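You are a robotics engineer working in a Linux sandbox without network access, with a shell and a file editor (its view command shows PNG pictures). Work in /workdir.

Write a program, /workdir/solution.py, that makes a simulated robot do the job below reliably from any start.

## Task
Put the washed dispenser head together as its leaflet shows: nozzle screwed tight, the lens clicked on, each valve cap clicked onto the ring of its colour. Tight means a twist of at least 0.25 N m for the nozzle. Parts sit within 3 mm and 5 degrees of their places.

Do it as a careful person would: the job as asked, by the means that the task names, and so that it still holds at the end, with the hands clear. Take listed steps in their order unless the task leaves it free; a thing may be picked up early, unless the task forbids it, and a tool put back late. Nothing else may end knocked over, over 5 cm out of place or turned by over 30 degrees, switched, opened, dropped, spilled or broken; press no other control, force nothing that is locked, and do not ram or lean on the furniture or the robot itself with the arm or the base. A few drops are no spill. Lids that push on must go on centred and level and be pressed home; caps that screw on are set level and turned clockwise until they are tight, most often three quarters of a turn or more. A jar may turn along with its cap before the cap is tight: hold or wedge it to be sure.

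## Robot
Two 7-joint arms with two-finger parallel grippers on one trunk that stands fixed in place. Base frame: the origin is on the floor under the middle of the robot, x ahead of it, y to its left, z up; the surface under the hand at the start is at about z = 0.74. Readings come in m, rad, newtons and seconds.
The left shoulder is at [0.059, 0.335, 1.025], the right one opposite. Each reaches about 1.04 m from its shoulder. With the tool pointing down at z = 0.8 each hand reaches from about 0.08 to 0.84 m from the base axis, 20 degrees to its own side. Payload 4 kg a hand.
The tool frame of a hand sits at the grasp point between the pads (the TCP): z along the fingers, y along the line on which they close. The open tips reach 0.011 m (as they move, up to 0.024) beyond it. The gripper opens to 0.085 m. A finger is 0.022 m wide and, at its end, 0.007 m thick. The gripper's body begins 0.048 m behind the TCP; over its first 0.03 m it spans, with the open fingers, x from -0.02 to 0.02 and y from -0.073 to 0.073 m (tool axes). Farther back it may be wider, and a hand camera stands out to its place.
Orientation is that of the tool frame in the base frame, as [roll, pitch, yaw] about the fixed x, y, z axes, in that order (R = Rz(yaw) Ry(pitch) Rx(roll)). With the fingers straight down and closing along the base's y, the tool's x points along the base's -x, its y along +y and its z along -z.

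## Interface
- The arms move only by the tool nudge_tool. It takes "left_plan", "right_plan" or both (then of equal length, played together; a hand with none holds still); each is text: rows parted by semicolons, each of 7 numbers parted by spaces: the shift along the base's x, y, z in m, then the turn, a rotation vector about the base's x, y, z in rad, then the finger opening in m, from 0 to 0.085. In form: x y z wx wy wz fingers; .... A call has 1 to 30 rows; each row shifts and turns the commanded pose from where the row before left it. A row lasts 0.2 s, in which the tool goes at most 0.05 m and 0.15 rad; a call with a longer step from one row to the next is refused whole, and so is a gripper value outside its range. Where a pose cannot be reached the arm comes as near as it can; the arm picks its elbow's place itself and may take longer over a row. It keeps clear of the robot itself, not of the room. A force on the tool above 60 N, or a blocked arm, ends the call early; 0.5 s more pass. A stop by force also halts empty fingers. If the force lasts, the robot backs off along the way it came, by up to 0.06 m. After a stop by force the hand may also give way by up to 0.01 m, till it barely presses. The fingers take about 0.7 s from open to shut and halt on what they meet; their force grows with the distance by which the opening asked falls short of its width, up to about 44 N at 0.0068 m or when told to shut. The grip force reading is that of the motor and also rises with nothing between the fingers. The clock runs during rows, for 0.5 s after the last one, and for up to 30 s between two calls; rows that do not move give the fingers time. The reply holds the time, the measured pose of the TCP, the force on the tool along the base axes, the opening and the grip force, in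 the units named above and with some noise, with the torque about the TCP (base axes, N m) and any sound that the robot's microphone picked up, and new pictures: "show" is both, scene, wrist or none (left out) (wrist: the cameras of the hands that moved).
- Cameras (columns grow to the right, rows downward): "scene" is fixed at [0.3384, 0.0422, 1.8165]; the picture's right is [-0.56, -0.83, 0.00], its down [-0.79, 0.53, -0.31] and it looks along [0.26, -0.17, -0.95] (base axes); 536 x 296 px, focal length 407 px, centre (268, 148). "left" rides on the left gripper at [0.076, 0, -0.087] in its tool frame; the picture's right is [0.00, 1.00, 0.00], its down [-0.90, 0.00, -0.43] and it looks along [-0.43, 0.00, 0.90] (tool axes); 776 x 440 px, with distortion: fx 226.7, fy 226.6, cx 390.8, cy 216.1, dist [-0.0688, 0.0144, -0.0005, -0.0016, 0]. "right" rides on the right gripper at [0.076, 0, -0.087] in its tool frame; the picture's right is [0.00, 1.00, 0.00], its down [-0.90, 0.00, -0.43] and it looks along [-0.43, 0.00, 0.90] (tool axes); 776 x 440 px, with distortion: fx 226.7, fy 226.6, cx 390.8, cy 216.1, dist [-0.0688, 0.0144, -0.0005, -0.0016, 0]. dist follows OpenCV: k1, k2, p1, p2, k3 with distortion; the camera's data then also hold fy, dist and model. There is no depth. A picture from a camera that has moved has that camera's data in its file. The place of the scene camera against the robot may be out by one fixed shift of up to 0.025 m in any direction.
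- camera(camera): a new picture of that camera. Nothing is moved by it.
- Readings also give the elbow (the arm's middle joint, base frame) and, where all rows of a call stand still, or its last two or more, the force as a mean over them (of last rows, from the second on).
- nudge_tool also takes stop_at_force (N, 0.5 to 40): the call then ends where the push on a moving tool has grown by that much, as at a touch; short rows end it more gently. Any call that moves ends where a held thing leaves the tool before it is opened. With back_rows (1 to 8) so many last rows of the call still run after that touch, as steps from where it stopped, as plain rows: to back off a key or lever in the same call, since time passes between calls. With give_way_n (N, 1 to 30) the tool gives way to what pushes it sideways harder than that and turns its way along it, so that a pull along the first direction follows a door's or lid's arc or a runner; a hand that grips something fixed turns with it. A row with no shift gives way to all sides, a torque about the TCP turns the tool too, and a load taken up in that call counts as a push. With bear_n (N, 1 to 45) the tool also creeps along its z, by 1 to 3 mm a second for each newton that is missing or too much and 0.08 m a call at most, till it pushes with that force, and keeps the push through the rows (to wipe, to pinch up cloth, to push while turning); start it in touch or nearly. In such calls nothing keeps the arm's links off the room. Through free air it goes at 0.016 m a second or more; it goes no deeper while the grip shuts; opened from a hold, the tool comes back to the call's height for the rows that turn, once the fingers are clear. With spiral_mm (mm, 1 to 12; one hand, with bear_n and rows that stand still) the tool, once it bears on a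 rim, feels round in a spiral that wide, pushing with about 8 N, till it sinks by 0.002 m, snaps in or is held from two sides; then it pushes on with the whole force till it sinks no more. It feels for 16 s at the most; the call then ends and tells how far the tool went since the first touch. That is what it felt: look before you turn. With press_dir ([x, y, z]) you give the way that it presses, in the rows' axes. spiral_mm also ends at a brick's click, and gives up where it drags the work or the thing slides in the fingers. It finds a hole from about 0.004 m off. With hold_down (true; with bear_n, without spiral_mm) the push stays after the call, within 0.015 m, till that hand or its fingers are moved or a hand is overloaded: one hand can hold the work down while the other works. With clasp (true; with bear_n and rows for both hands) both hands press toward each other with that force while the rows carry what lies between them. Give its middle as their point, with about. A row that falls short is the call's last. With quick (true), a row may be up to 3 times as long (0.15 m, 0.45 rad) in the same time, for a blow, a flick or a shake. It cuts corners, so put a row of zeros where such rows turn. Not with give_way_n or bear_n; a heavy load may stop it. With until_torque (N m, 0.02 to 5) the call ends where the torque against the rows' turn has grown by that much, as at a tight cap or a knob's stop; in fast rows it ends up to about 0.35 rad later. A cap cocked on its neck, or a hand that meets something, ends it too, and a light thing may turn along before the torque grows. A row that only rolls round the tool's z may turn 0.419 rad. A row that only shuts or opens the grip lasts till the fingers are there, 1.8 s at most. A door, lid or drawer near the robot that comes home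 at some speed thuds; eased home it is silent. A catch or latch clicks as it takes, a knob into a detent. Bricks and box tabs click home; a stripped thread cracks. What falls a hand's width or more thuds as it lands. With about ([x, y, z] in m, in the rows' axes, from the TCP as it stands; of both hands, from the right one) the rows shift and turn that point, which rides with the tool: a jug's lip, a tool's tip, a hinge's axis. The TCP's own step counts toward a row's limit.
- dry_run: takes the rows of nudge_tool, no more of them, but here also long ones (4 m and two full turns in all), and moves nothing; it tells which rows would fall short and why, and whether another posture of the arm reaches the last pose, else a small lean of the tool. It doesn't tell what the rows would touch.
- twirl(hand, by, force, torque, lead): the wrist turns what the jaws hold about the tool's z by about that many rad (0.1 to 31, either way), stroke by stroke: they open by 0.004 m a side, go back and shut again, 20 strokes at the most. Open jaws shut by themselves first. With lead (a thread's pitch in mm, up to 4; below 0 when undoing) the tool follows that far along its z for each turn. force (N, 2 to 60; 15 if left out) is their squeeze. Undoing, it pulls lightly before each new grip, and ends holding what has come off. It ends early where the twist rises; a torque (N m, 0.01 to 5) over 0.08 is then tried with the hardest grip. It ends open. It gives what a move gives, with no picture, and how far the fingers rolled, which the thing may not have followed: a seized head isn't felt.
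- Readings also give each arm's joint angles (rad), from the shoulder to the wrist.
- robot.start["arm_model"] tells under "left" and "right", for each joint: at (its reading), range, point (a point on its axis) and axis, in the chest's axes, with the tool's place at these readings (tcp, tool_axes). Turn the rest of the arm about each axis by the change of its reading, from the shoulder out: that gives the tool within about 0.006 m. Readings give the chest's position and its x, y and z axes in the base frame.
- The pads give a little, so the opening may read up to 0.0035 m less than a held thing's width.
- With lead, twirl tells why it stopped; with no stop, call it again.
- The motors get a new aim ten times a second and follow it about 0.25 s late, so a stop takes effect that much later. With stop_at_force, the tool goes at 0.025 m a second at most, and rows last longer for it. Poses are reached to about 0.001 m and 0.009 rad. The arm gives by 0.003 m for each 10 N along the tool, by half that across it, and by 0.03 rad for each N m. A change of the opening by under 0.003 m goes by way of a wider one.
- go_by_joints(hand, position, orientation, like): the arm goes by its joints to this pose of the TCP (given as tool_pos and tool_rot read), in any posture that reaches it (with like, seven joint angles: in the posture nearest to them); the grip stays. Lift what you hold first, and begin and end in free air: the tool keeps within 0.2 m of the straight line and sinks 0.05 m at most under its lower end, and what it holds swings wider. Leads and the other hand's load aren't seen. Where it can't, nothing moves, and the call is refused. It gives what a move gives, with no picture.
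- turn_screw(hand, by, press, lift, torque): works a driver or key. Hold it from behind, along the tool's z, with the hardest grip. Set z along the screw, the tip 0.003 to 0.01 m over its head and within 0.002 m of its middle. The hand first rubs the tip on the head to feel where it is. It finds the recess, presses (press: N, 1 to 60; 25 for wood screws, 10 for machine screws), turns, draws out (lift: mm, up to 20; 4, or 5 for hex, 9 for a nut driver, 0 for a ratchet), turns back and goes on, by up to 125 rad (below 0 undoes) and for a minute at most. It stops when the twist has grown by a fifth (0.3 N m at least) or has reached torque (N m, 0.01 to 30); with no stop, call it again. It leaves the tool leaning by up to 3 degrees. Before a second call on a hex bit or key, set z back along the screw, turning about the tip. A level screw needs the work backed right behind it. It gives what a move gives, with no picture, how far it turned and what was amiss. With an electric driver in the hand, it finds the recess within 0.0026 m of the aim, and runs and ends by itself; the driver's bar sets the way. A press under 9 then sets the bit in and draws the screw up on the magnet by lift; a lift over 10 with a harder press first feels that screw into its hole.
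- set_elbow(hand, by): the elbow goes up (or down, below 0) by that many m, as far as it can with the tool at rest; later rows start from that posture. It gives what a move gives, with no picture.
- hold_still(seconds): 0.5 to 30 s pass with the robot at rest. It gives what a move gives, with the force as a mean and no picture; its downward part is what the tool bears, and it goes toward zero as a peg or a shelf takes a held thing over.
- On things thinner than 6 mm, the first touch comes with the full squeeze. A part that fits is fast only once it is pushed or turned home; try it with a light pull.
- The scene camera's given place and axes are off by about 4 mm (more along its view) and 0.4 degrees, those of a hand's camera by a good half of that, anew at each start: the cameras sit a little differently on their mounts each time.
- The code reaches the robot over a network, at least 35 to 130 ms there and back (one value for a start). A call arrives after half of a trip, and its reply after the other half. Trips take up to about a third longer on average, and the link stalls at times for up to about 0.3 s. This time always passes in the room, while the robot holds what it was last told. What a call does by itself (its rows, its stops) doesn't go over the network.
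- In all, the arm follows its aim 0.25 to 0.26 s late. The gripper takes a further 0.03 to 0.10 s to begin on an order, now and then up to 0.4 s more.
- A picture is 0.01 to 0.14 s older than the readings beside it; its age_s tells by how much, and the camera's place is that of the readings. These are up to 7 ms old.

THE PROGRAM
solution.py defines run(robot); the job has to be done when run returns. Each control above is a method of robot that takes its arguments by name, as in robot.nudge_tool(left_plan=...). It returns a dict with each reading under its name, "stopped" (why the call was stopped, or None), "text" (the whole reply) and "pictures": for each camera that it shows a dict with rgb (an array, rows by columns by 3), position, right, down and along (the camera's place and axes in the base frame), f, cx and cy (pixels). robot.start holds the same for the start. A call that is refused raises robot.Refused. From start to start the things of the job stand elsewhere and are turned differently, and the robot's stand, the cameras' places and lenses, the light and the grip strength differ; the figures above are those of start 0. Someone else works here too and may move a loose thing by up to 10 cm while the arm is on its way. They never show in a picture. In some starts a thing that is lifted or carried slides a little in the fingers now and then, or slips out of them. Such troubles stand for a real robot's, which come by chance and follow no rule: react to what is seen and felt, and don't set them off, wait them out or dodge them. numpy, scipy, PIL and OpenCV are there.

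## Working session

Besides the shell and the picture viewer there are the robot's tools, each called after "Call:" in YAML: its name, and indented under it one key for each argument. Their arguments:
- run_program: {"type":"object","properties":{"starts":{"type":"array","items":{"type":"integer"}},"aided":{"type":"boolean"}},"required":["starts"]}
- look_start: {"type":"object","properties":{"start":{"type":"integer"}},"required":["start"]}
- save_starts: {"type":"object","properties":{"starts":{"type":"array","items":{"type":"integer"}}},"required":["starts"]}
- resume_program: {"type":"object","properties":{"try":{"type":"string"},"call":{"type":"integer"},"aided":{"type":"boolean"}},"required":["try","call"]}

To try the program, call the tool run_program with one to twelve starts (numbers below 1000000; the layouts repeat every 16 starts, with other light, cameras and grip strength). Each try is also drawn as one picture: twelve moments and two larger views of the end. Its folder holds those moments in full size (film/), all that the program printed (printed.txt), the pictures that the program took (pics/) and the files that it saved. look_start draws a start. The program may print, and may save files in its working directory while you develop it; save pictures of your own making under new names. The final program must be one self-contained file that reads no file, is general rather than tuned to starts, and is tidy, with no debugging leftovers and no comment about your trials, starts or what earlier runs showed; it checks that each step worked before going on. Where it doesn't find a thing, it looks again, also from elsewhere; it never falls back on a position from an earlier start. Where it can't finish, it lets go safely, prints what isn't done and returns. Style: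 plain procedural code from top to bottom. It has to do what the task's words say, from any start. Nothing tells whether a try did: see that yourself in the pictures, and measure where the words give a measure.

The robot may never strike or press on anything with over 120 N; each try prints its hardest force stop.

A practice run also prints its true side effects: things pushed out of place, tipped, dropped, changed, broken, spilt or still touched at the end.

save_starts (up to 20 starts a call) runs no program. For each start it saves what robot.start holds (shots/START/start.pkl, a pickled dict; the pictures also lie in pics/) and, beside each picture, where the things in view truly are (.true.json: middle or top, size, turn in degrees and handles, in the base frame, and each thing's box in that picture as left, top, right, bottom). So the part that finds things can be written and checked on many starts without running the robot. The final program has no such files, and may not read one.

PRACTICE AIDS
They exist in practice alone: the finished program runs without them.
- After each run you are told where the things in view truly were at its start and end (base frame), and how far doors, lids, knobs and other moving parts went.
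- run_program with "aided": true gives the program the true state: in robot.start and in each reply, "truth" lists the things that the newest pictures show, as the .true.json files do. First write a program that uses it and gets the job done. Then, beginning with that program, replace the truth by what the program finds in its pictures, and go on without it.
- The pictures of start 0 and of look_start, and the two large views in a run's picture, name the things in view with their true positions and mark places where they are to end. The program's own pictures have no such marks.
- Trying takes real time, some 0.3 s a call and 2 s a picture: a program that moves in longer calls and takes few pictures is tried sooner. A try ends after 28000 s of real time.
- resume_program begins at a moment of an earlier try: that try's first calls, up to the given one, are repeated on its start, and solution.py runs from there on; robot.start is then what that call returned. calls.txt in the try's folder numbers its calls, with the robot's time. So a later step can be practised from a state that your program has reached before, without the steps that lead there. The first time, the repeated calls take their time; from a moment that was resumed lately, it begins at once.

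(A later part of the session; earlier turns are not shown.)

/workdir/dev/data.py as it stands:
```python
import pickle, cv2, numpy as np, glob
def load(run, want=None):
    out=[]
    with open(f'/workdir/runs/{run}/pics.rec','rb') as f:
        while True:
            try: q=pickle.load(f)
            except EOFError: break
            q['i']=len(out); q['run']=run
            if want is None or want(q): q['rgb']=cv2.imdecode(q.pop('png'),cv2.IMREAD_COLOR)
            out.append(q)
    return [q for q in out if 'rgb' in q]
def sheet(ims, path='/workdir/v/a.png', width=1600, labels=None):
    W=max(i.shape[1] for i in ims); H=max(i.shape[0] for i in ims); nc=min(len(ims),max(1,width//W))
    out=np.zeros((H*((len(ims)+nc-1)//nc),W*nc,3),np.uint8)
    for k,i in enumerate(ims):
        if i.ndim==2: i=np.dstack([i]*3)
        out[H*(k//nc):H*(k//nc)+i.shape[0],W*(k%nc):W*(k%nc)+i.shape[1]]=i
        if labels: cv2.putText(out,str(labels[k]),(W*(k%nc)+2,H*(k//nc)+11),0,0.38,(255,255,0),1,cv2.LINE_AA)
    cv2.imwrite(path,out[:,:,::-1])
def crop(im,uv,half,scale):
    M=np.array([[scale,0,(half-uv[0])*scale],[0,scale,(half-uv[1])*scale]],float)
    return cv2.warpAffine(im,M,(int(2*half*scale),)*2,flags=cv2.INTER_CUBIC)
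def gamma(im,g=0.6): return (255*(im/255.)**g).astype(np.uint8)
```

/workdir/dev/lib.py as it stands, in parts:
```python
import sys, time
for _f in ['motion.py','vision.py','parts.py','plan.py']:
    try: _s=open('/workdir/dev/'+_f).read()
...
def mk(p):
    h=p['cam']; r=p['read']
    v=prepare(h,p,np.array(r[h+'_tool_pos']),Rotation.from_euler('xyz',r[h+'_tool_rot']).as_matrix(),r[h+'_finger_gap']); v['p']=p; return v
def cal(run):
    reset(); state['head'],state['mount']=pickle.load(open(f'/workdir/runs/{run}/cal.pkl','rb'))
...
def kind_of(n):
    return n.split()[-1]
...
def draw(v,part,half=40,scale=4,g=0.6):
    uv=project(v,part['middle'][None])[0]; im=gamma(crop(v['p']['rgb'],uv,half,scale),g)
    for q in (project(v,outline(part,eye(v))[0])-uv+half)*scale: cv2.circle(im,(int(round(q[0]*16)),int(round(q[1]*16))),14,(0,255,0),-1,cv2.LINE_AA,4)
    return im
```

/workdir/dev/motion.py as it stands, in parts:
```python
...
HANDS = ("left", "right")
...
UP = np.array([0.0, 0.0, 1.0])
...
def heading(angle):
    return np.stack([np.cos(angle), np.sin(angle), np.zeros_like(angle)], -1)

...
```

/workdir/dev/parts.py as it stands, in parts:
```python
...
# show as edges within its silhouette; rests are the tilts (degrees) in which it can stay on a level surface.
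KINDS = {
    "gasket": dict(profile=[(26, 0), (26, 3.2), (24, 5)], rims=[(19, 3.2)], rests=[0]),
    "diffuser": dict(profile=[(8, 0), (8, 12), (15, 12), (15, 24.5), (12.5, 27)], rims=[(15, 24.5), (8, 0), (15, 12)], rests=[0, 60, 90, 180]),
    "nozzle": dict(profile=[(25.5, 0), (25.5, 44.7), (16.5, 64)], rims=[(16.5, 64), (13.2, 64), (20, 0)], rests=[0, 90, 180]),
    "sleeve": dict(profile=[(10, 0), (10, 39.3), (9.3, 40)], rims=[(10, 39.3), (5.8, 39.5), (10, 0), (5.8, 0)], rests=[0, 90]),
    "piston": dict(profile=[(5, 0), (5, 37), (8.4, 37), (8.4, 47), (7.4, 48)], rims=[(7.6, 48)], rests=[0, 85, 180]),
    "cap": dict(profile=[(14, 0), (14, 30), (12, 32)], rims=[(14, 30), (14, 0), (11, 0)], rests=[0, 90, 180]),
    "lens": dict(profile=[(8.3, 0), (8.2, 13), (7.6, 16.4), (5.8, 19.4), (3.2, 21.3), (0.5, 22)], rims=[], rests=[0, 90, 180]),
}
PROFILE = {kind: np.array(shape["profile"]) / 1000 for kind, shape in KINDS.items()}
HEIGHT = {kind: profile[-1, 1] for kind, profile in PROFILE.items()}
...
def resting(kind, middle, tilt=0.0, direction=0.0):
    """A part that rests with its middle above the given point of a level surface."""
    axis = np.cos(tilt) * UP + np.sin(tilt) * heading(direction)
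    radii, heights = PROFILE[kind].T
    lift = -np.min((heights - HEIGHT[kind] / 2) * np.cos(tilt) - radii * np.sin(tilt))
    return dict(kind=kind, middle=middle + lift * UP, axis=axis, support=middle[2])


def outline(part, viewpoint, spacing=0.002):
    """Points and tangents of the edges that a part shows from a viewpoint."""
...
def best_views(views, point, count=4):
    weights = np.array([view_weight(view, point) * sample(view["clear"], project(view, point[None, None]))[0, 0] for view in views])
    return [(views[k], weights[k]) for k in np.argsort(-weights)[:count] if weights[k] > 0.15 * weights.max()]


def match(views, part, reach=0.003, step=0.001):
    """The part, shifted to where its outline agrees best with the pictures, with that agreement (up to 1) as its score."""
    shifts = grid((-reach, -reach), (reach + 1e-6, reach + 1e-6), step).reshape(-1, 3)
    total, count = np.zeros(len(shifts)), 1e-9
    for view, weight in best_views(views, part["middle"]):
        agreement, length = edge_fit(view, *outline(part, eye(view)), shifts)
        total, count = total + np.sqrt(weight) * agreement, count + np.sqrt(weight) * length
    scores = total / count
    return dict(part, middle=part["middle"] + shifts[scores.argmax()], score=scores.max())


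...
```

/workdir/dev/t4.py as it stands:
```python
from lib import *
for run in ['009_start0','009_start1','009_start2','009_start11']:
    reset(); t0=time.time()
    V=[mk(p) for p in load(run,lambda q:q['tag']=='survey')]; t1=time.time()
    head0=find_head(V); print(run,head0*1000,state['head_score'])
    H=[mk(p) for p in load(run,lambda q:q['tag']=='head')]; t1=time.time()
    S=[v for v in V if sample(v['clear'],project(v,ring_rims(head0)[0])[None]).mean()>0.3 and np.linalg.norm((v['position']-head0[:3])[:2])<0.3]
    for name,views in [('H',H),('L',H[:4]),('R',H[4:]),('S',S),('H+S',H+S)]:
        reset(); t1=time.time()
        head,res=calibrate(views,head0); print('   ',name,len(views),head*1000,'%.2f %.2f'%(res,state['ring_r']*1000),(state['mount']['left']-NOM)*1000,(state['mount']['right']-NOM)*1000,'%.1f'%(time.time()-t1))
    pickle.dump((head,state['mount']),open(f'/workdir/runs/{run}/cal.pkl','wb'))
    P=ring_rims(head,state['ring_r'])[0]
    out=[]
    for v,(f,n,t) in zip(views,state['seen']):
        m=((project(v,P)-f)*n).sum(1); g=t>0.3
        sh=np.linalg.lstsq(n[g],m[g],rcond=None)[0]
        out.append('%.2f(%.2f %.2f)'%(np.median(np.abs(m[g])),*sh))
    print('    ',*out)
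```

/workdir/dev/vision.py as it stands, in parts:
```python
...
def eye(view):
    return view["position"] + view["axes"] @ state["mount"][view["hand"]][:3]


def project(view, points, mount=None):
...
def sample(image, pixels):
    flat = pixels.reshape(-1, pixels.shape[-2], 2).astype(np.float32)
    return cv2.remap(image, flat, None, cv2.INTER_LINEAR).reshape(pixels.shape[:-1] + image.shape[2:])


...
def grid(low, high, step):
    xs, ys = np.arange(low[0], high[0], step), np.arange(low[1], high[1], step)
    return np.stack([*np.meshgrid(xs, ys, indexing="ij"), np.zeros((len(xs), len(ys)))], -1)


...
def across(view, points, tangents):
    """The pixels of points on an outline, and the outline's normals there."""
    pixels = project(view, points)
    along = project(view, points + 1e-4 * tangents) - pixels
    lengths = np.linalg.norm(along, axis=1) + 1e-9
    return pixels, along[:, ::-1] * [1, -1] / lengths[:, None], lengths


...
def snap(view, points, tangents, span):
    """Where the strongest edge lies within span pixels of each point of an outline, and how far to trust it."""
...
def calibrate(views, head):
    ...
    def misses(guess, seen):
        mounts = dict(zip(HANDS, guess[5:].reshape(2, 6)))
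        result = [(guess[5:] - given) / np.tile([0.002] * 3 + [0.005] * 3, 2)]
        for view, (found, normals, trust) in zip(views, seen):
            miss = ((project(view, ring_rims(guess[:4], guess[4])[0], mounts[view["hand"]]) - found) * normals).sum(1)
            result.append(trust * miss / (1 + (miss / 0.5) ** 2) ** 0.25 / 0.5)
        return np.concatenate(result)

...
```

```bash
cd /workdir/dev && python - <<'EOF'
s=open('parts.py').read()
i=s.index('KINDS = {'); j=s.index('PROFILE =')
s=s[:i]+'''KINDS = {
    "gasket": dict(profile=[(25, 0), (26, 1), (26, 3.5), (24.5, 5)], rims=[(19, 3.2)], rests=[0]),
    "diffuser": dict(profile=[(8, 0), (8, 12), (15, 12), (15, 24.4), (12.4, 27)], rims=[(15, 24.5), (8, 0)], rests=[0, 60, 90, 180]),
    "nozzle": dict(profile=[(25.5, 0), (25.5, 44.7), (16.5, 64)], rims=[(16.5, 64), (13.1, 64), (20, 0)], rests=[0, 90, 180]),
    "sleeve": dict(profile=[(10, 0), (10, 39.3), (9.3, 40)], rims=[(10, 39.6), (5.8, 39), (10, 0), (5.8, 0)], rests=[0, 90]),
    "piston": dict(profile=[(5.3, 0), (5.3, 36), (8.2, 36), (8.2, 47), (7.3, 48)], rims=[(7.4, 48), (7.4, 48)], rests=[0, 85, 180]),
    "cap": dict(profile=[(14, 0), (14, 30.2), (12.2, 32)], rims=[(14, 30), (14, 0), (11, 0)], rests=[0, 90, 180]),
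    "lens": dict(profile=[(8.4, 0), (8.1, 12), (7.5, 16), (5.7, 19.6), (3.2, 21.8), (0.5, 22.6)], rims=[], rests=[0, 90, 180]),
}
'''+s[j:]
s+='''

def polish(views, part, ways):
    """The part, moved along the given ways to fit the edges in the pictures to a fraction of a pixel."""
    for span in (1.5, 1.0):
        slopes, misses = [np.eye(len(ways)) * 300], [np.zeros(len(ways))]
        for view, _ in best_views(views, part["middle"]):
            points, tangents = outline(part, eye(view), 0.001)
            found, normals, trust = snap(view, points, tangents, span)
            pixels, _, lengths = across(view, points, tangents)
            miss = ((found - pixels) * normals).sum(1)
            weight = trust * np.sqrt(lengths / lengths.max()) / (1 + (miss / 0.7) ** 2) ** 0.25
            slopes.append(np.array([((project(view, points + 1e-4 * way) - pixels) * normals).sum(1) * 1e4 * weight for way in ways]).T)
            misses.append(miss * weight)
        part = dict(part, middle=part["middle"] + np.linalg.lstsq(np.concatenate(slopes), np.concatenate(misses), rcond=None)[0] @ ways)
    return part
'''
open('parts.py','w').write(s)
EOF
cat > t8.py <<'EOF'
from lib import *
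import collections
E=collections.defaultdict(list)
for run in ['009_start0','009_start1','009_start2','009_start11']:
    cal(run); ps=load(run,lambda q:q['tag'] and q['tag'][:2] in('A ','B ','C '))
    for k,p in enumerate(ps):
        if p['tag'][0]!='A': continue
        kind=kind_of(p['tag']); G=[q for j,q in enumerate(ps[k:k+3]) if q['tag'][0]=='ABC'[j]]
        V=[mk(q) for q in G]
        ts=[min([t for t in q['truth'] if kind_of(t['name'])==kind],key=lambda t:np.linalg.norm((t['centre']-eye(V[0]))[:2])) for q in G]
        if any(t['centre']!=ts[0]['centre'] for t in ts) or ts[0]['tilt']>1: continue
        part=resting(kind,np.r_[ts[0]['centre'][:2],0.74+0.01*(kind=='gasket')]); R=V[0]['axes']
        m=[(match([v],match([v],part),0.001,0.0001)['middle']-part['middle'])@R*1000 for v in V]
        q=[(polish([v],match([v],part),np.eye(3)[:2])['middle']-part['middle'])@R*1000 for v in V]
        a=(polish(V,match(V,part),np.eye(3))['middle']-part['middle'])@R*1000
        n=np.full(3,np.nan)
        E[kind].append(np.r_[m[0][:2],(m[1]-m[0])[:2],(m[2]-m[0])[:2] if len(m)>2 else n[:2],q[0][:2],(q[1]-q[0])[:2],(q[2]-q[0])[:2] if len(m)>2 else n[:2],a])
print('         match: A-truth  B-A  C-A | polish: A-truth B-A C-A | all xyz')
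for k,e in E.items(): print('%9s'%k,len(e),'\n  ',np.nanmean(e,0),'\n  ',np.nanstd(e,0))
EOF
python t8.py 2>&1 | grep -v -i warn
```

```text
  for k,e in E.items(): print('%9s'%k,len(e),'\n  ',np.nanmean(e,0),'\n  ',np.nanstd(e,0))
  var = nanvar(a, axis=axis, dtype=dtype, out=out, ddof=ddof,
         match: A-truth  B-A  C-A | polish: A-truth B-A C-A | all xyz
   piston 13 
   [-0.17  0.08  0.13  0.06 -0.21 -0.03 -0.08  0.14 -0.02 -0.15 -0.43 -0.02 -0.06 -0.    0.  ] 
   [0.38 0.46 0.64 0.45 0.83 0.52 0.33 0.39 0.51 0.43 0.66 0.54 0.31 0.28 0.89]
   sleeve 12 
   [-0.16 -0.11 -0.11  0.13  0.46  0.18 -0.21 -0.15 -0.05  0.2   0.34  0.31 -0.29 -0.02  0.32] 
   [0.49 0.29 0.47 0.29 0.68 0.17 0.45 0.27 0.5  0.22 0.69 0.2  0.45 0.29 0.87]
   gasket 4 
   [ 0.15  0.03 -0.02  0.08   nan   nan  0.29  0.1  -0.27  0.09   nan   nan  0.25  0.14 -0.62] 
   [0.29 0.27 0.62 0.12  nan  nan 0.32 0.22 0.73 0.18  nan  nan 0.23 0.25 1.12]
 diffuser 4 
   [ 0.26 -0.28 -0.04  0.3  -0.21  0.27  0.19 -0.3   0.1   0.28 -0.26  0.27  0.18 -0.18  0.17] 
   [0.25 0.34 0.35 0.24 1.05 0.09 0.22 0.29 0.36 0.3  0.88 0.06 0.25 0.31 0.87]
      cap 13 
   [-0.12 -0.09 -0.22 -0.01 -0.29  0.04 -0.15 -0.15 -0.26  0.03 -0.48  0.09 -0.35 -0.12 -0.14] 
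   [0.41 0.36 0.58 0.32 0.6  0.2  0.4  0.37 0.52 0.27 0.72 0.23 0.39 0.31 0.96]
   nozzle 4 
   [-0.13 -0.    0.07 -0.12 -0.21 -0.08 -0.1  -0.08 -0.06 -0.05 -0.15  0.24 -0.05 -0.1  -0.34] 
   [0.3  0.32 0.65 0.14 0.82 0.18 0.27 0.33 0.63 0.15 0.81 0.34 0.26 0.32 0.83]
     lens 4 
   [-0.11  0.07 -0.15 -0.19 -0.15 -0.46  0.01 -0.18 -0.38  0.16 -0.21  0.12  0.12 -0.14 -0.83] 
   [0.46 0.3  0.61 0.49 0.52 0.26 0.47 0.28 0.62 0.13 0.55 0.33 0.42 0.3  0.72]
```

```bash
cd /workdir/dev && python - <<'EOF'
s=open('vision.py').read()
s=s.replace("result = [(guess[5:] - given) / np.tile([0.002] * 3 + [0.005] * 3, 2)]","result = [(guess[5:] - given) / np.tile([0.002] * 3 + [0.005] * 3, 2), [(guess[2] - head[2]) / 0.00002]]")
open('vision.py','w').write(s)
t=open('t4.py').read().replace("[('H',H),('L',H[:4]),('R',H[4:]),('S',S),('H+S',H+S)]","[('H+S',H+S)]")
open('t4.py','w').write(t)
EOF
python t4.py; python t8.py 2>/dev/null
```

```text
009_start0 [582. -70. 795.   0.] 0.74346876
    H+S 12 [582.2  -69.94 795.01   1.48] 0.74 20.34 [-1.49  0.38 -0.01 -0.38  5.37 -0.33] [-0.1   0.19 -0.84 -4.22 -1.24 -2.63] 2.8
     0.37(0.17 -0.41) 0.25(-0.32 0.14) 0.13(0.06 -0.04) 0.25(-0.00 0.17) 0.13(-0.06 -0.19) 0.12(0.07 -0.06) 0.13(-0.14 0.09) 0.13(0.12 -0.05) 0.13(0.03 0.10) 0.25(-0.02 0.18) 0.13(-0.06 0.06) 0.12(0.01 0.12)
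009_start1 [582.  28. 795.   0.] 0.7777574
    H+S 12 [581.98  30.19 795.    -0.08] 0.76 20.34 [-1.27  2.14  0.89  0.7  -0.09  1.81] [ 1.39 -1.91 -1.65 -3.92  1.18 -1.2 ] 2.6
     0.12(0.12 -0.06) 0.12(-0.08 0.11) 0.13(-0.09 -0.15) 0.13(0.08 0.09) 0.13(0.15 -0.14) 0.13(-0.18 0.15) 0.13(-0.05 -0.00) 0.13(0.03 -0.07) 0.12(-0.06 0.04) 0.12(0.02 -0.02) 0.12(0.09 0.08) 0.12(0.02 -0.01)
009_start2 [582. -20. 795.   0.] 0.7977249
    H+S 12 [582.05 -19.82 795.     0.71] 0.76 20.36 [ 0.78 -0.31 -4.67 -2.66  0.75 -0.92] [-0.7  -0.89 -1.94 -4.19  2.54 -1.71] 2.5
     0.12(0.07 0.00) 0.13(-0.05 -0.11) 0.13(-0.10 -0.10) 0.25(0.04 0.24) 0.13(0.16 0.09) 0.13(-0.20 -0.13) 0.12(-0.02 0.08) 0.13(0.00 -0.08) 0.12(0.04 -0.08) 0.13(0.04 0.09) 0.13(-0.05 0.03) 0.13(0.06 -0.02)
009_start11 [582.  78. 795.   0.] 0.6797728
    H+S 12 [581.81  79.98 795.     2.79] 0.74 20.35 [ 1.07  1.67 -1.83 -4.29  3.73 -2.69] [-0.36  1.48 -0.7  -1.72 -0.08 -6.4 ] 2.4
     0.12(-0.10 0.04) 0.13(0.04 -0.11) 0.13(0.14 0.18) 0.24(-0.21 -0.16) 0.12(0.06 0.04) 0.25(0.26 0.18) 0.24(-0.21 0.11) 0.13(0.02 -0.26) 0.13(0.19 0.05) 0.12(-0.01 -0.02) 0.25(0.01 -0.32) 0.13(-0.08 0.25)
         match: A-truth  B-A  C-A | polish: A-truth B-A C-A | all xyz
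   piston 13 
   [-0.22  0.11  0.26  0.01  0.04 -0.05 -0.08  0.14  0.03 -0.15 -0.22 -0.05  0.02  0.07 -0.02] 
   [0.31 0.42 0.54 0.4  0.32 0.5  0.35 0.41 0.52 0.47 0.38 0.55 0.47 0.22 0.88]
   sleeve 12 
   [-0.17 -0.12 -0.03  0.15  0.32  0.21 -0.21 -0.14  0.05  0.2   0.32  0.34 -0.25 -0.01  0.34] 
   [0.48 0.3  0.25 0.29 0.33 0.22 0.46 0.28 0.3  0.23 0.32 0.22 0.43 0.3  0.39]
   gasket 4 
   [ 0.17  0.01  0.05  0.05   nan   nan  0.26  0.13 -0.12  0.05   nan   nan  0.27  0.15 -0.36] 
   [0.29 0.27 0.25 0.13  nan  nan 0.31 0.27 0.31 0.16  nan  nan 0.27 0.26 0.41]
 diffuser 4 
   [ 0.26 -0.25  0.07  0.25  0.17  0.19  0.18 -0.29  0.19  0.26  0.02  0.19  0.2  -0.19  0.34] 
   [0.26 0.32 0.23 0.18 0.25 0.02 0.24 0.28 0.21 0.25 0.18 0.01 0.27 0.31 0.48]
      cap 13 
   [-0.07 -0.11 -0.09  0.05  0.12  0.07 -0.13 -0.12 -0.1   0.02 -0.11  0.06 -0.21 -0.11  0.08] 
   [0.4  0.37 0.24 0.35 0.18 0.2  0.4  0.38 0.21 0.27 0.2  0.25 0.37 0.32 0.3 ]
   nozzle 4 
   [-0.08  0.01  0.2  -0.13  0.07  0.03 -0.08 -0.06  0.1  -0.07  0.16  0.06 -0.02 -0.07 -0.08] 
   [0.32 0.38 0.24 0.24 0.14 0.09 0.3  0.34 0.2  0.16 0.23 0.05 0.3  0.32 0.13]
     lens 4 
   [-0.11  0.07 -0.06 -0.19  0.12 -0.44  0.02 -0.19 -0.37  0.09 -0.12 -0.26  0.12 -0.05 -0.49] 
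   [0.46 0.3  0.25 0.47 0.26 0.2  0.46 0.27 0.38 0.2  0.27 0.23 0.42 0.24 0.36]
```

```bash
cd /workdir/runs && for r in 009_start0 009_start1 009_start2 009_start11; do echo == $r; cat $r/printed.txt | cut -c1-200; done; ls 009_start1; grep -n -i "left the tool\|slid\|slip" */calls.txt | cut -c1-250 | head -20
```

```text
== 009_start0
valve piston t=43 [ 0. -0.  0.  0.] [ 0. -0. -0.  0.] gap 16.5
valve piston t=95 [-0. -0. 90.  0.] [ 1.  1. 90.  0.] gap 0.2
diffuser t=111 [ 0. -1.  0.  0.] [-1. -0.  1. -1.] gap 29.5
yellow valve cap t=130 [-1.  0. -0.  0.] [ 0. -0. -2.  0.] gap 27.4
blue valve cap t=146 [ 0.  0. -1.  0.] [ 1. -0. -0.  0.] gap 28.0
nozzle t=167 [0. 1. 0. 0.] [ 0.  1. -0.  1.] gap 51.5
pilot lens t=184 [ 0. -0.  1.  0.] [ 0. -0.  0.  0.] gap 17.4
== 009_start1
valve sleeve t=38 [-1. -1. -0.  0.] [-0.  0. -1.  0.] gap 19.7
valve piston t=53 [ 0. -0. -0.  0.] [ 0.  1. -0.  0.] gap 16.3
valve sleeve t=69 [ 0.  0. -0.  0.] [ 0.  1. -0.  0.] gap 19.5
valve piston t=87 [-0. -0.  0.  0.] [-0. -1.  0.  0.] gap 16.8
valve sleeve t=106 [-0. -0. -0.  1.] [-0. -1.  0.  1.] gap 19.9
valve piston t=124 [-0.  1.  0. -1.] [-0. -0.  0. -1.] gap 16.8
yellow valve cap t=173 [-1. -0.  0.  0.] [-0.  0.  0.  0.] gap 27.3
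blue valve cap t=186 [ 0. -1.  0.  0.] [ 0. -0. -0.  0.] gap 27.7
red valve cap t=203 [ 0. -0. -0.  0.] [-0. -0.  0.  0.] gap 26.8
nozzle t=222 [1. 1. 0. 1.] [1. 1. 0. 0.] gap 52.1
pilot lens t=239 [ 0.  0. -0.  0.] [ 1. -0. -0.  0.] gap 17.3
== 009_start2
valve piston t=56 [ 0.  0.  0. -1.] [ 0.  1.  0. -1.] gap 17.0
valve sleeve t=73 [-0.  0. -0.  0.] [ 0. -0. -0.  1.] gap 19.7
valve piston t=89 [ 0.  0. -0.  1.] [-0.  1.  0.  1.] gap 16.8
diffuser t=135 [-0.  1.  0.  0.] [ 1.  0. -0.  1.] gap 30.0
yellow valve cap t=152 [ 1.  1. -1.  0.] [ 0.  0. -4.  0.] gap 27.4
blue valve cap t=168 [-0.  1. 92.  0.] [-2. -2. 90.  0.] gap 0.2
nozzle t=188 [-0. -0. -0.  0.] [0. 1. 0. 0.] gap 51.7
pilot lens t=204 [ 1. -1. -0.  0.] [-1. -0. -0.  0.] gap 17.2
!! survey2 ['left hand out of reach, approached as far as the arm can: row 7 (row 7: joint 1 at its end (1 is at the shoulder); short by 0.039 m and 0.07 rad)']
== 009_start11
valve sleeve t=41 [-0.  0. -0.  0.] [0. 1. 0. 0.] gap 19.7
valve piston t=57 [ 0. -0.  0.  0.] [-0. -1. -0.  0.] gap 16.7
valve sleeve t=73 [1. 1. 0. 0.] [1. 0. 0. 0.] gap 20.1
valve sleeve t=103 [ 0. -0. -0.  1.] [1. 0. 0. 0.] gap 19.6
orange valve cap t=163 [-1. -0. -1.  0.] [-0.  0. -0.  0.] gap 27.8
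nozzle t=181 [-1. -1. -0.  1.] [-0. -0. -0.  0.] gap 51.4
pilot lens t=199 [ 1.  0. -0.  0.] [ 0. -0. -0.  0.] gap 17.7
cal.pkl
calls.txt
film
film.png
pics
pics.rec
printed.txt
solution.py
```

```bash
cd /workdir/dev && python - <<'EOF'
s=open('parts.py').read()
s=s[:s.index('\n\ndef polish')]
s=s.replace("def match(views, part, reach=0.003, step=0.001):","def match(views, part, reach=0.003, step=0.001, ways=np.eye(3)):")
s=s.replace("step).reshape(-1, 3)\n    total, count","step).reshape(-1, 3) @ ways\n    total, count")
open('parts.py','w').write(s)
EOF
cat > t9.py <<'EOF'
from lib import *
ims=[];lab=[]
for run in ['009_start0','009_start1','009_start2','009_start11']:
    cal(run); ps=load(run,lambda q:q['tag'] and q['tag'].split()[0] in('A','B','C','H','H2'))
    for k,p in enumerate(ps):
        if p['tag'][0]!='C': continue
        kind=kind_of(p['tag']); G=ps[k-2:k+3]
        V=[mk(q) for q in G]
        if G[3]['read'][p['cam']+'_finger_gap']<0.005: continue
        t=min([t for t in p['truth'] if kind_of(t['name'])==kind],key=lambda t:np.linalg.norm((t['centre']-V[2]['position'])[:2]))
        part=resting(kind,np.r_[t['centre'][:2],0.74]); part=match(V[:3],match(V[:3],part),0.001,0.0001)
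        rel=(part['middle']-V[2]['position'])@V[2]['axes']; rel[1]=0
        out=[]
        for v in V[3:]:
            e=dict(part,middle=v['position']+v['axes']@rel); s0=match([v],e,0.0004,0.0002,v['axes'].T[[0,1,2]])['score']
            ways=v['axes'].T[[0,2,1]]
            m=match([v],match([v],e,0.012,0.0006,ways),0.001,0.0002,ways)
            out+=['%.2f %.2f'%(s0,m['score']),str(((m['middle']-e['middle'])@v['axes'])[[0,2]]*1000)]
        print(run[4:],kind,'%.2f'%part['score'],*out)
        ims.append(draw(v,e,60,1.66,0.45)); lab.append(run[9:]+kind)
sheet(ims,labels=lab)
EOF
python t9.py
```

```text
start0 piston 0.64 0.62 0.66 [-2.4  2. ] 0.62 0.69 [-2.2  1.6]
start0 diffuser 0.61 0.10 0.59 [-0.   2.2] 0.10 0.55 [0. 2.]
start0 cap 0.76 0.66 0.83 [-1.6  2. ] 0.21 0.83 [-1.8  0.2]
start0 cap 0.65 0.69 0.81 [-1.6  1.8] 0.66 0.79 [-1.6  1.8]
start0 nozzle 0.65 0.45 0.52 [-0.6  1. ] 0.41 0.47 [-0.6  1. ]
start0 lens 0.69 0.77 0.77 [-0.  -0.4] 0.76 0.77 [-0.  -0.4]
start1 sleeve 0.62 0.42 0.56 [-2.2  3. ] 0.43 0.57 [-2.4  3.2]
start1 piston 0.56 0.53 0.51 [0.2 0.2] 0.53 0.53 [-0.2  0.4]
start1 sleeve 0.55 0.47 0.68 [-2.6  3.6] 0.49 0.65 [-2.4  3.2]
start1 piston 0.54 0.55 0.55 [-1.   1.6] 0.51 0.52 [-0.8  1.4]
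start1 sleeve 0.57 0.38 0.60 [-1.4  2.8] 0.42 0.59 [-1.2  2.6]
start1 piston 0.48 0.60 0.60 [-0.2  0.8] 0.61 0.60 [0.  0.6]
start1 cap 0.71 0.63 0.78 [-2.6  2.6] 0.65 0.80 [-2.6  2.6]
start1 cap 0.64 0.56 0.78 [-2.   2.6] 0.57 0.80 [-2.   2.6]
start1 cap 0.67 0.56 0.77 [-2.4  2.8] 0.53 0.78 [-2.4  2.8]
start1 nozzle 0.65 0.49 0.49 [-0.4  0.4] 0.46 0.50 [-0.8  1. ]
start1 lens 0.78 0.67 0.65 [-0.2 -0. ] 0.68 0.66 [-0.2 -0. ]
start2 piston 0.59 0.64 0.70 [-1.8  2.8] 0.65 0.71 [-1.8  2.8]
start2 sleeve 0.55 0.49 0.74 [-2.8  3.6] 0.49 0.72 [-3.2  4.2]
start2 piston 0.55 0.67 0.68 [-1.   1.6] 0.69 0.70 [-1.   1.4]
start2 diffuser 0.65 0.65 0.65 [-0.6  1.2] 0.65 0.66 [-0.6  1.2]
start2 cap 0.72 0.43 0.83 [-3.2  2.8] 0.05 0.83 [-3.4 -0.4]
start2 nozzle 0.63 0.52 0.53 [0.  0.2] 0.54 0.54 [0.  0.2]
start2 lens 0.78 0.71 0.77 [-1.   0.4] 0.71 0.76 [-1.   0.4]
start11 sleeve 0.46 0.38 0.72 [-3.6  4.6] 0.38 0.73 [-3.6  4.6]
start11 piston 0.60 0.62 0.60 [-2.8  3.8] 0.63 0.61 [-2.8  3.8]
start11 sleeve 0.56 0.41 0.68 [-3.4  4.2] 0.41 0.68 [-3.4  4.2]
start11 sleeve 0.50 0.29 0.66 [-3.8  5.2] 0.28 0.64 [-3.6  5. ]
start11 cap 0.74 0.57 0.80 [-2.2  2.4] 0.55 0.80 [-2.4  2.6]
start11 nozzle 0.61 0.32 0.51 [-0.6  1.6] 0.31 0.54 [-0.6  1.8]
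start11 lens 0.75 0.71 0.71 [-0.2 -0. ] 0.70 0.70 [-0.4  0.2]
```

View /workdir/v/a.png

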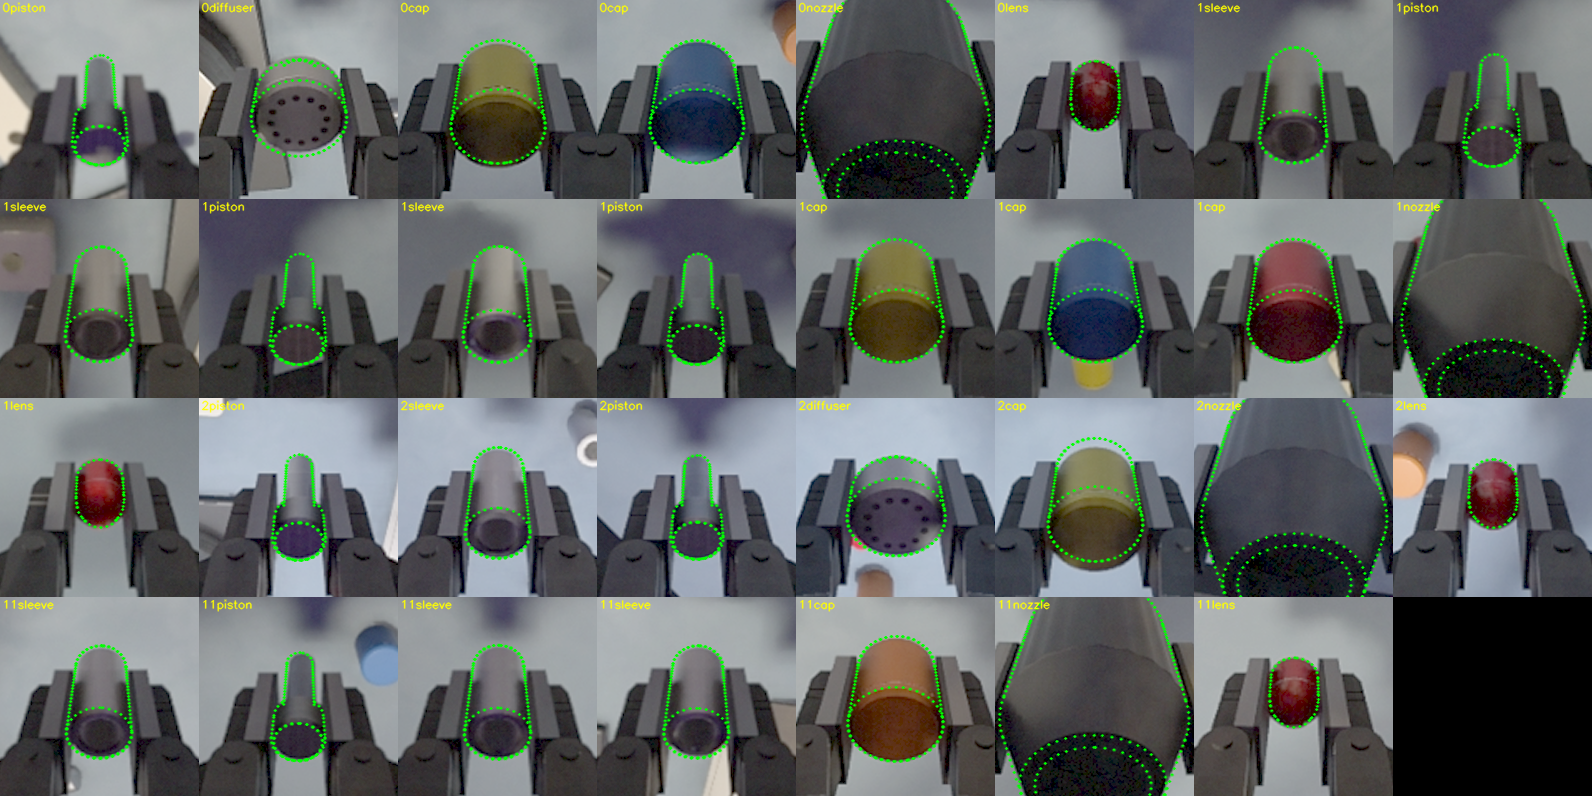

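```bash
cd /workdir/dev && cat >> parts.py <<'EOF'


def tone_of(views, part):
    """A part's brightness and chroma against the table's, as the best lit pictures show them."""
    kind, axis = part["kind"], part["axis"]
    sideways = np.linalg.svd(axis[None])[2][1:]
    radius = 0.85 * np.interp(0.8 * HEIGHT[kind], *PROFILE[kind].T[::-1])
    points = part["middle"] + 0.3 * HEIGHT[kind] * axis + radius * heading(np.arange(16) * np.pi / 8)[:, :2] @ sideways
    tones = []
    for view, _ in best_views(views, part["middle"]):
        pixels = project(view, points[None])
        tones.extend((sample(view["tone"], pixels) - view["table_tone"])[sample(view["clear"], pixels) > 0.9])
    tones = np.reshape(tones or np.zeros(3), (-1, 3))
    return np.median(tones[tones[:, 0] >= np.median(tones[:, 0])], axis=0)
EOF
cat > t10.py <<'EOF'
from lib import *
import collections
E=collections.defaultdict(list)
for run in ['009_start0','009_start1','009_start2','009_start11']:
    cal(run); ps=load(run,lambda q:q['tag'] and q['tag'].split()[0] in('A','B','survey'))
    S={h:[mk(p) for p in ps if p['tag']=='survey' and p['cam']==h] for h in HANDS}
    print(run,[v['table_tone'] for v in S['left'][1:3]+S['right'][1:3]])
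    for k,p in enumerate(ps):
        if p['tag'][0]!='A': continue
        kind=kind_of(p['tag']); V=[mk(q) for q in ps[k:k+2]]
        t=min([t for t in p['truth'] if kind_of(t['name'])==kind],key=lambda t:np.linalg.norm((t['centre']-eye(V[0]))[:2]))
        part=resting(kind,np.r_[t['centre'][:2],0.74+0.01*(kind=='gasket')])
        for W in (S[p['cam']],V):
            o=tone_of(W,part); E[t['name']].append('%4.1f/%3.0f/%.2f'%(o[0],np.degrees(np.arctan2(o[2],o[1]))%360,np.hypot(*o[1:])))
for k,e in E.items(): print('%17s'%k,*e[:16])
EOF
python t10.py
```

```text
009_start0 [array([4.71, 0.07, 0.03], dtype=float32), array([4.89, 0.06, 0.02], dtype=float32), array([4.61, 0.09, 0.05], dtype=float32), array([4.7 , 0.09, 0.06], dtype=float32)]
009_start1 [array([4.46, 0.07, 0.01], dtype=float32), array([4.49, 0.07, 0.01], dtype=float32), array([4.64, 0.09, 0.02], dtype=float32), array([4.6 , 0.09, 0.03], dtype=float32)]
009_start2 [array([4.86, 0.1 , 0.15], dtype=float32), array([4.87, 0.12, 0.16], dtype=float32), array([4.97, 0.15, 0.17], dtype=float32), array([4.98, 0.15, 0.17], dtype=float32)]
009_start11 [array([4.69, 0.07, 0.04], dtype=float32), array([4.7 , 0.07, 0.05], dtype=float32), array([4.6 , 0.06, 0.02], dtype=float32), array([4.74, 0.06, 0.02], dtype=float32)]
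     valve piston  0.5/211/0.15 -0.8/118/0.63 -0.0/198/0.12  0.2/213/0.16  0.0/211/0.11 -0.4/128/0.34  0.8/217/0.14 -0.6/124/0.71  0.9/220/0.12 -0.1/147/0.23 -0.1/192/0.14  0.8/213/0.11  0.6/218/0.13  0.6/206/0.12  0.7/230/0.20 -0.5/137/0.35
     valve sleeve  0.4/223/0.16 -0.4/156/0.20  0.3/224/0.18 -0.6/141/0.26  0.4/217/0.15  0.4/216/0.19  0.5/218/0.17 -0.3/168/0.22  0.3/221/0.18  0.6/224/0.19  0.1/221/0.17 -0.0/208/0.19 -0.3/210/0.11 -0.3/176/0.18 -0.1/210/0.15 -0.2/184/0.19
    nozzle gasket -0.2/320/0.73 -0.3/320/0.72 -0.2/319/0.67 -0.5/321/0.71 -0.2/322/0.78 -0.8/321/0.67 -0.1/318/0.70 -0.5/320/0.70
         diffuser  0.4/225/0.22 -0.4/202/0.19  0.6/226/0.21 -0.5/162/0.22  0.5/225/0.22  0.3/226/0.22  0.6/228/0.21  0.6/229/0.22
 yellow valve cap  0.1/254/0.81  0.3/255/0.91 -0.1/259/1.29  0.2/255/0.87  0.1/259/1.27 -0.1/254/0.92  0.2/259/1.15  0.2/253/0.83
   blue valve cap -0.0/ 48/0.43  0.1/ 62/0.30 -0.2/ 57/0.39  0.1/ 69/0.26  0.1/ 59/0.29  0.1/ 61/0.26  0.1/ 59/0.34 -1.4/ 87/1.01
 orange valve cap -0.1/229/1.05  0.2/222/0.84  0.1/224/0.81 -0.0/220/0.79 -0.1/233/1.23  0.1/221/0.82
    red valve cap -0.4/182/1.12  0.0/188/0.83 -0.5/182/1.16 -0.3/188/0.78 -0.1/185/0.92 -1.5/163/1.38
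           nozzle -1.1/198/0.09 -1.0/192/0.08 -1.0/206/0.10 -0.9/212/0.11 -0.8/213/0.13 -1.2/171/0.07 -1.1/206/0.12 -0.9/214/0.11
       pilot lens -0.8/179/2.08 -1.3/179/1.45 -0.6/180/1.66 -0.8/181/1.93 -0.6/178/1.75 -0.8/178/1.94 -0.5/180/1.61 -0.9/179/2.02
```

```bash
cd /workdir/dev && cat > t11.py <<'EOF'
from lib import *
def bare(view):
    light,a,b=cv2.split(cv2.GaussianBlur(view['tone'],(0,0),0.8)-view['table_tone'])
    return ((a+b>-0.13+0.13*np.minimum(light,0)*-1*0)&(b>-0.09)&(light>-0.75)&(light<0.6))*view['clear']
ims=[]
for run in ['009_start0','009_start2']:
    cal(run)
    for p in load(run,lambda q:q['tag']=='survey')[1::2]:
        v=mk(p); im=p['rgb'].copy(); m=bare(v)>0; im[...,1][m]=np.minimum(255,im[...,1][m].astype(int)+70); ims.append(im[:350])
sheet(ims)
EOF
python t11.py
```

```text
(no output)
```

View /workdir/v/a.png

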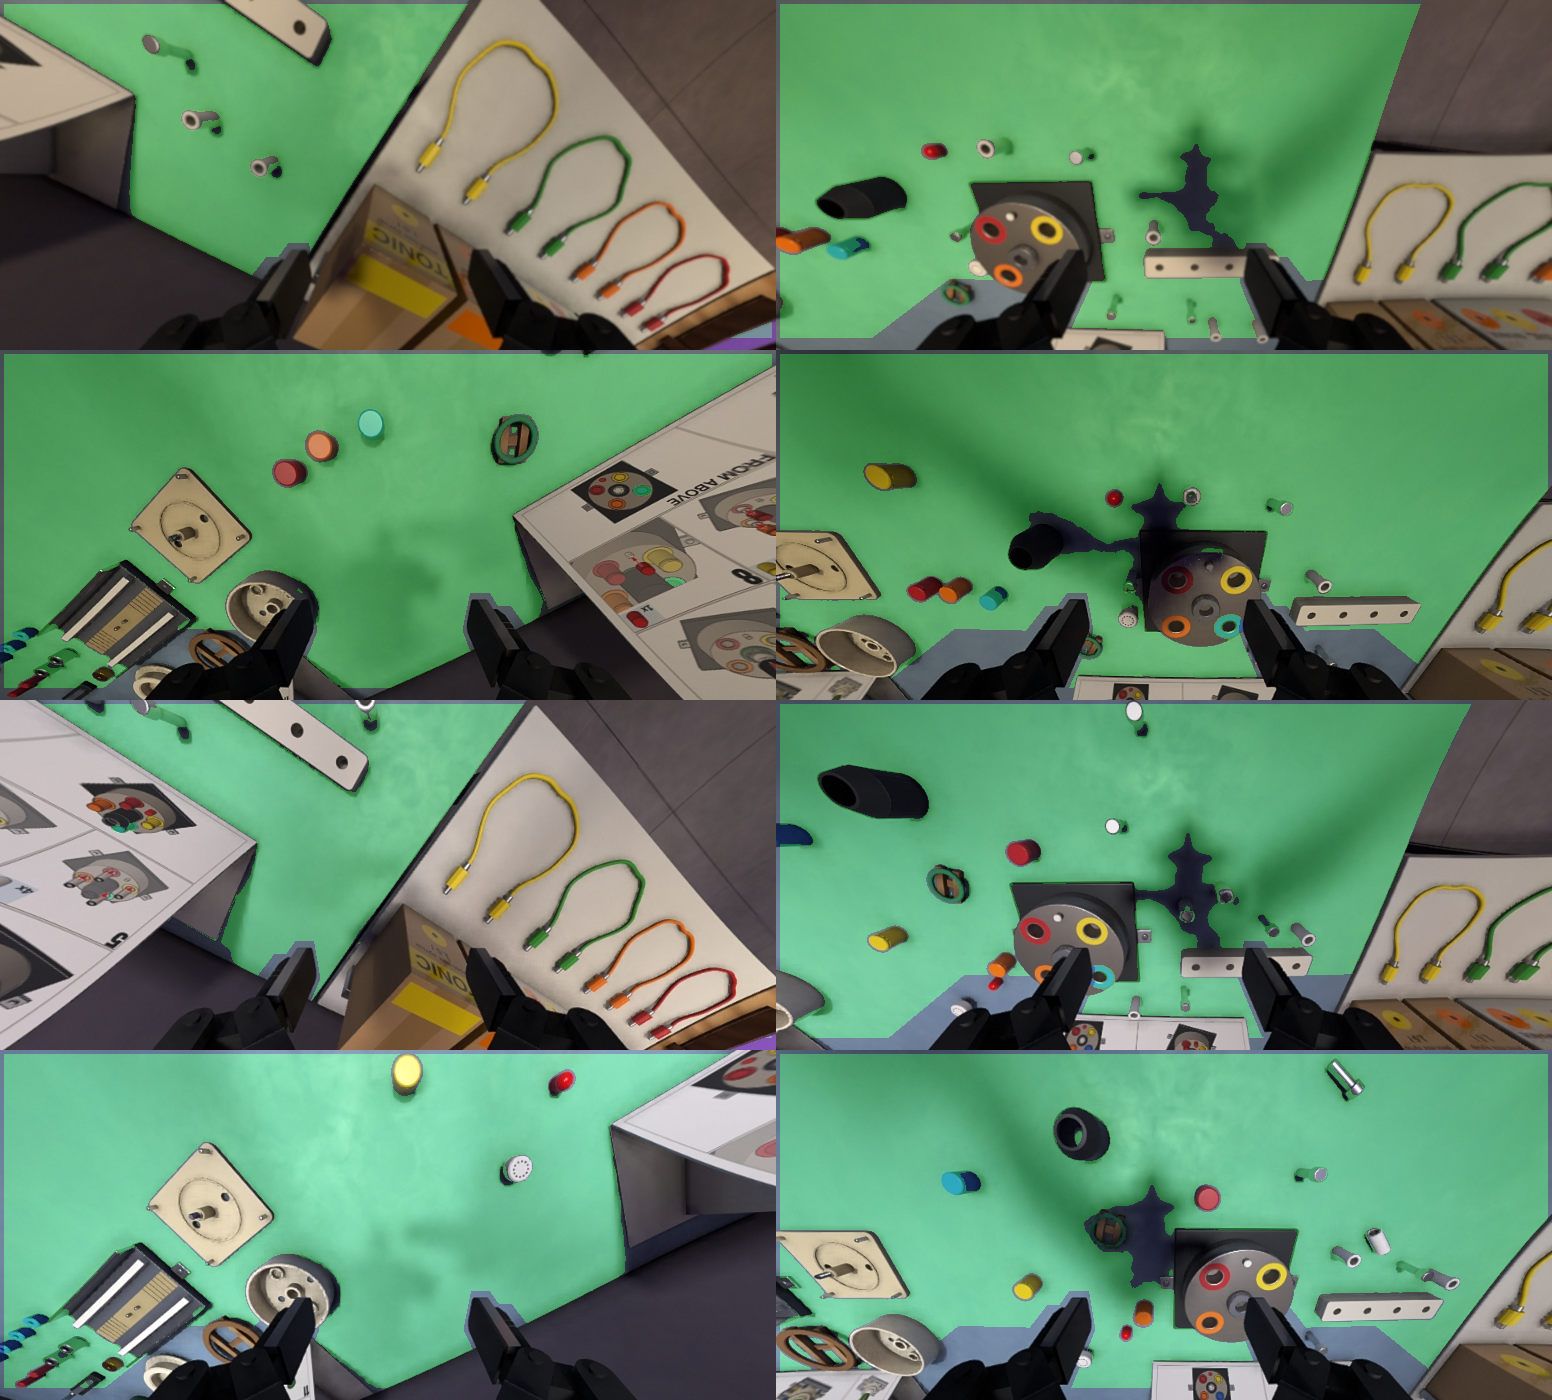

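```bash
cd /workdir/dev && cat > t11.py <<'EOF'
from lib import *
def bare(view):
    light,a,b=cv2.split(cv2.GaussianBlur(view['tone'],(0,0),0.8)-view['table_tone'])
    return (((a+b>-0.13)&(b>-0.09)&(a<0.1)&(light>-0.75)&(light<0.6))*view['clear']).astype(np.float32)
ims=[]
for run in ['009_start0','009_start11']:
    cal(run); t0=time.time()
    V=[mk(p) for p in load(run,lambda q:q['tag']=='survey')]
    cells=grid((0.1,-0.75),(1.0,0.75),0.003); Hm=np.full(cells.shape[:2],0.25)
    B=[bare(v) for v in V]
    for h in np.r_[0,0.006,0.012,0.02,0.03,0.045,0.06,0.08,0.11]:
        todo=Hm>h; P=(cells[todo]+(0.74+h)*UP); n=len(P); P=np.resize(P,(n//1000+1,1000,3))
        free=np.max([sample(b,project(v,P)) for v,b in zip(V,B)],0).ravel()[:n]>0.5
        Hm[todo]=np.where(free,h,0.25)
    print(time.time()-t0)
    im=cv2.applyColorMap((np.sqrt(Hm/0.25)*255).astype(np.uint8),cv2.COLORMAP_TURBO)[::-1,::-1,::-1]
    ims.append(cv2.resize(im,None,fx=2.8,fy=2.8,interpolation=cv2.INTER_NEAREST))
sheet(ims)
EOF
python t11.py
```

```text
1.7060136795043945
2.137554407119751
```

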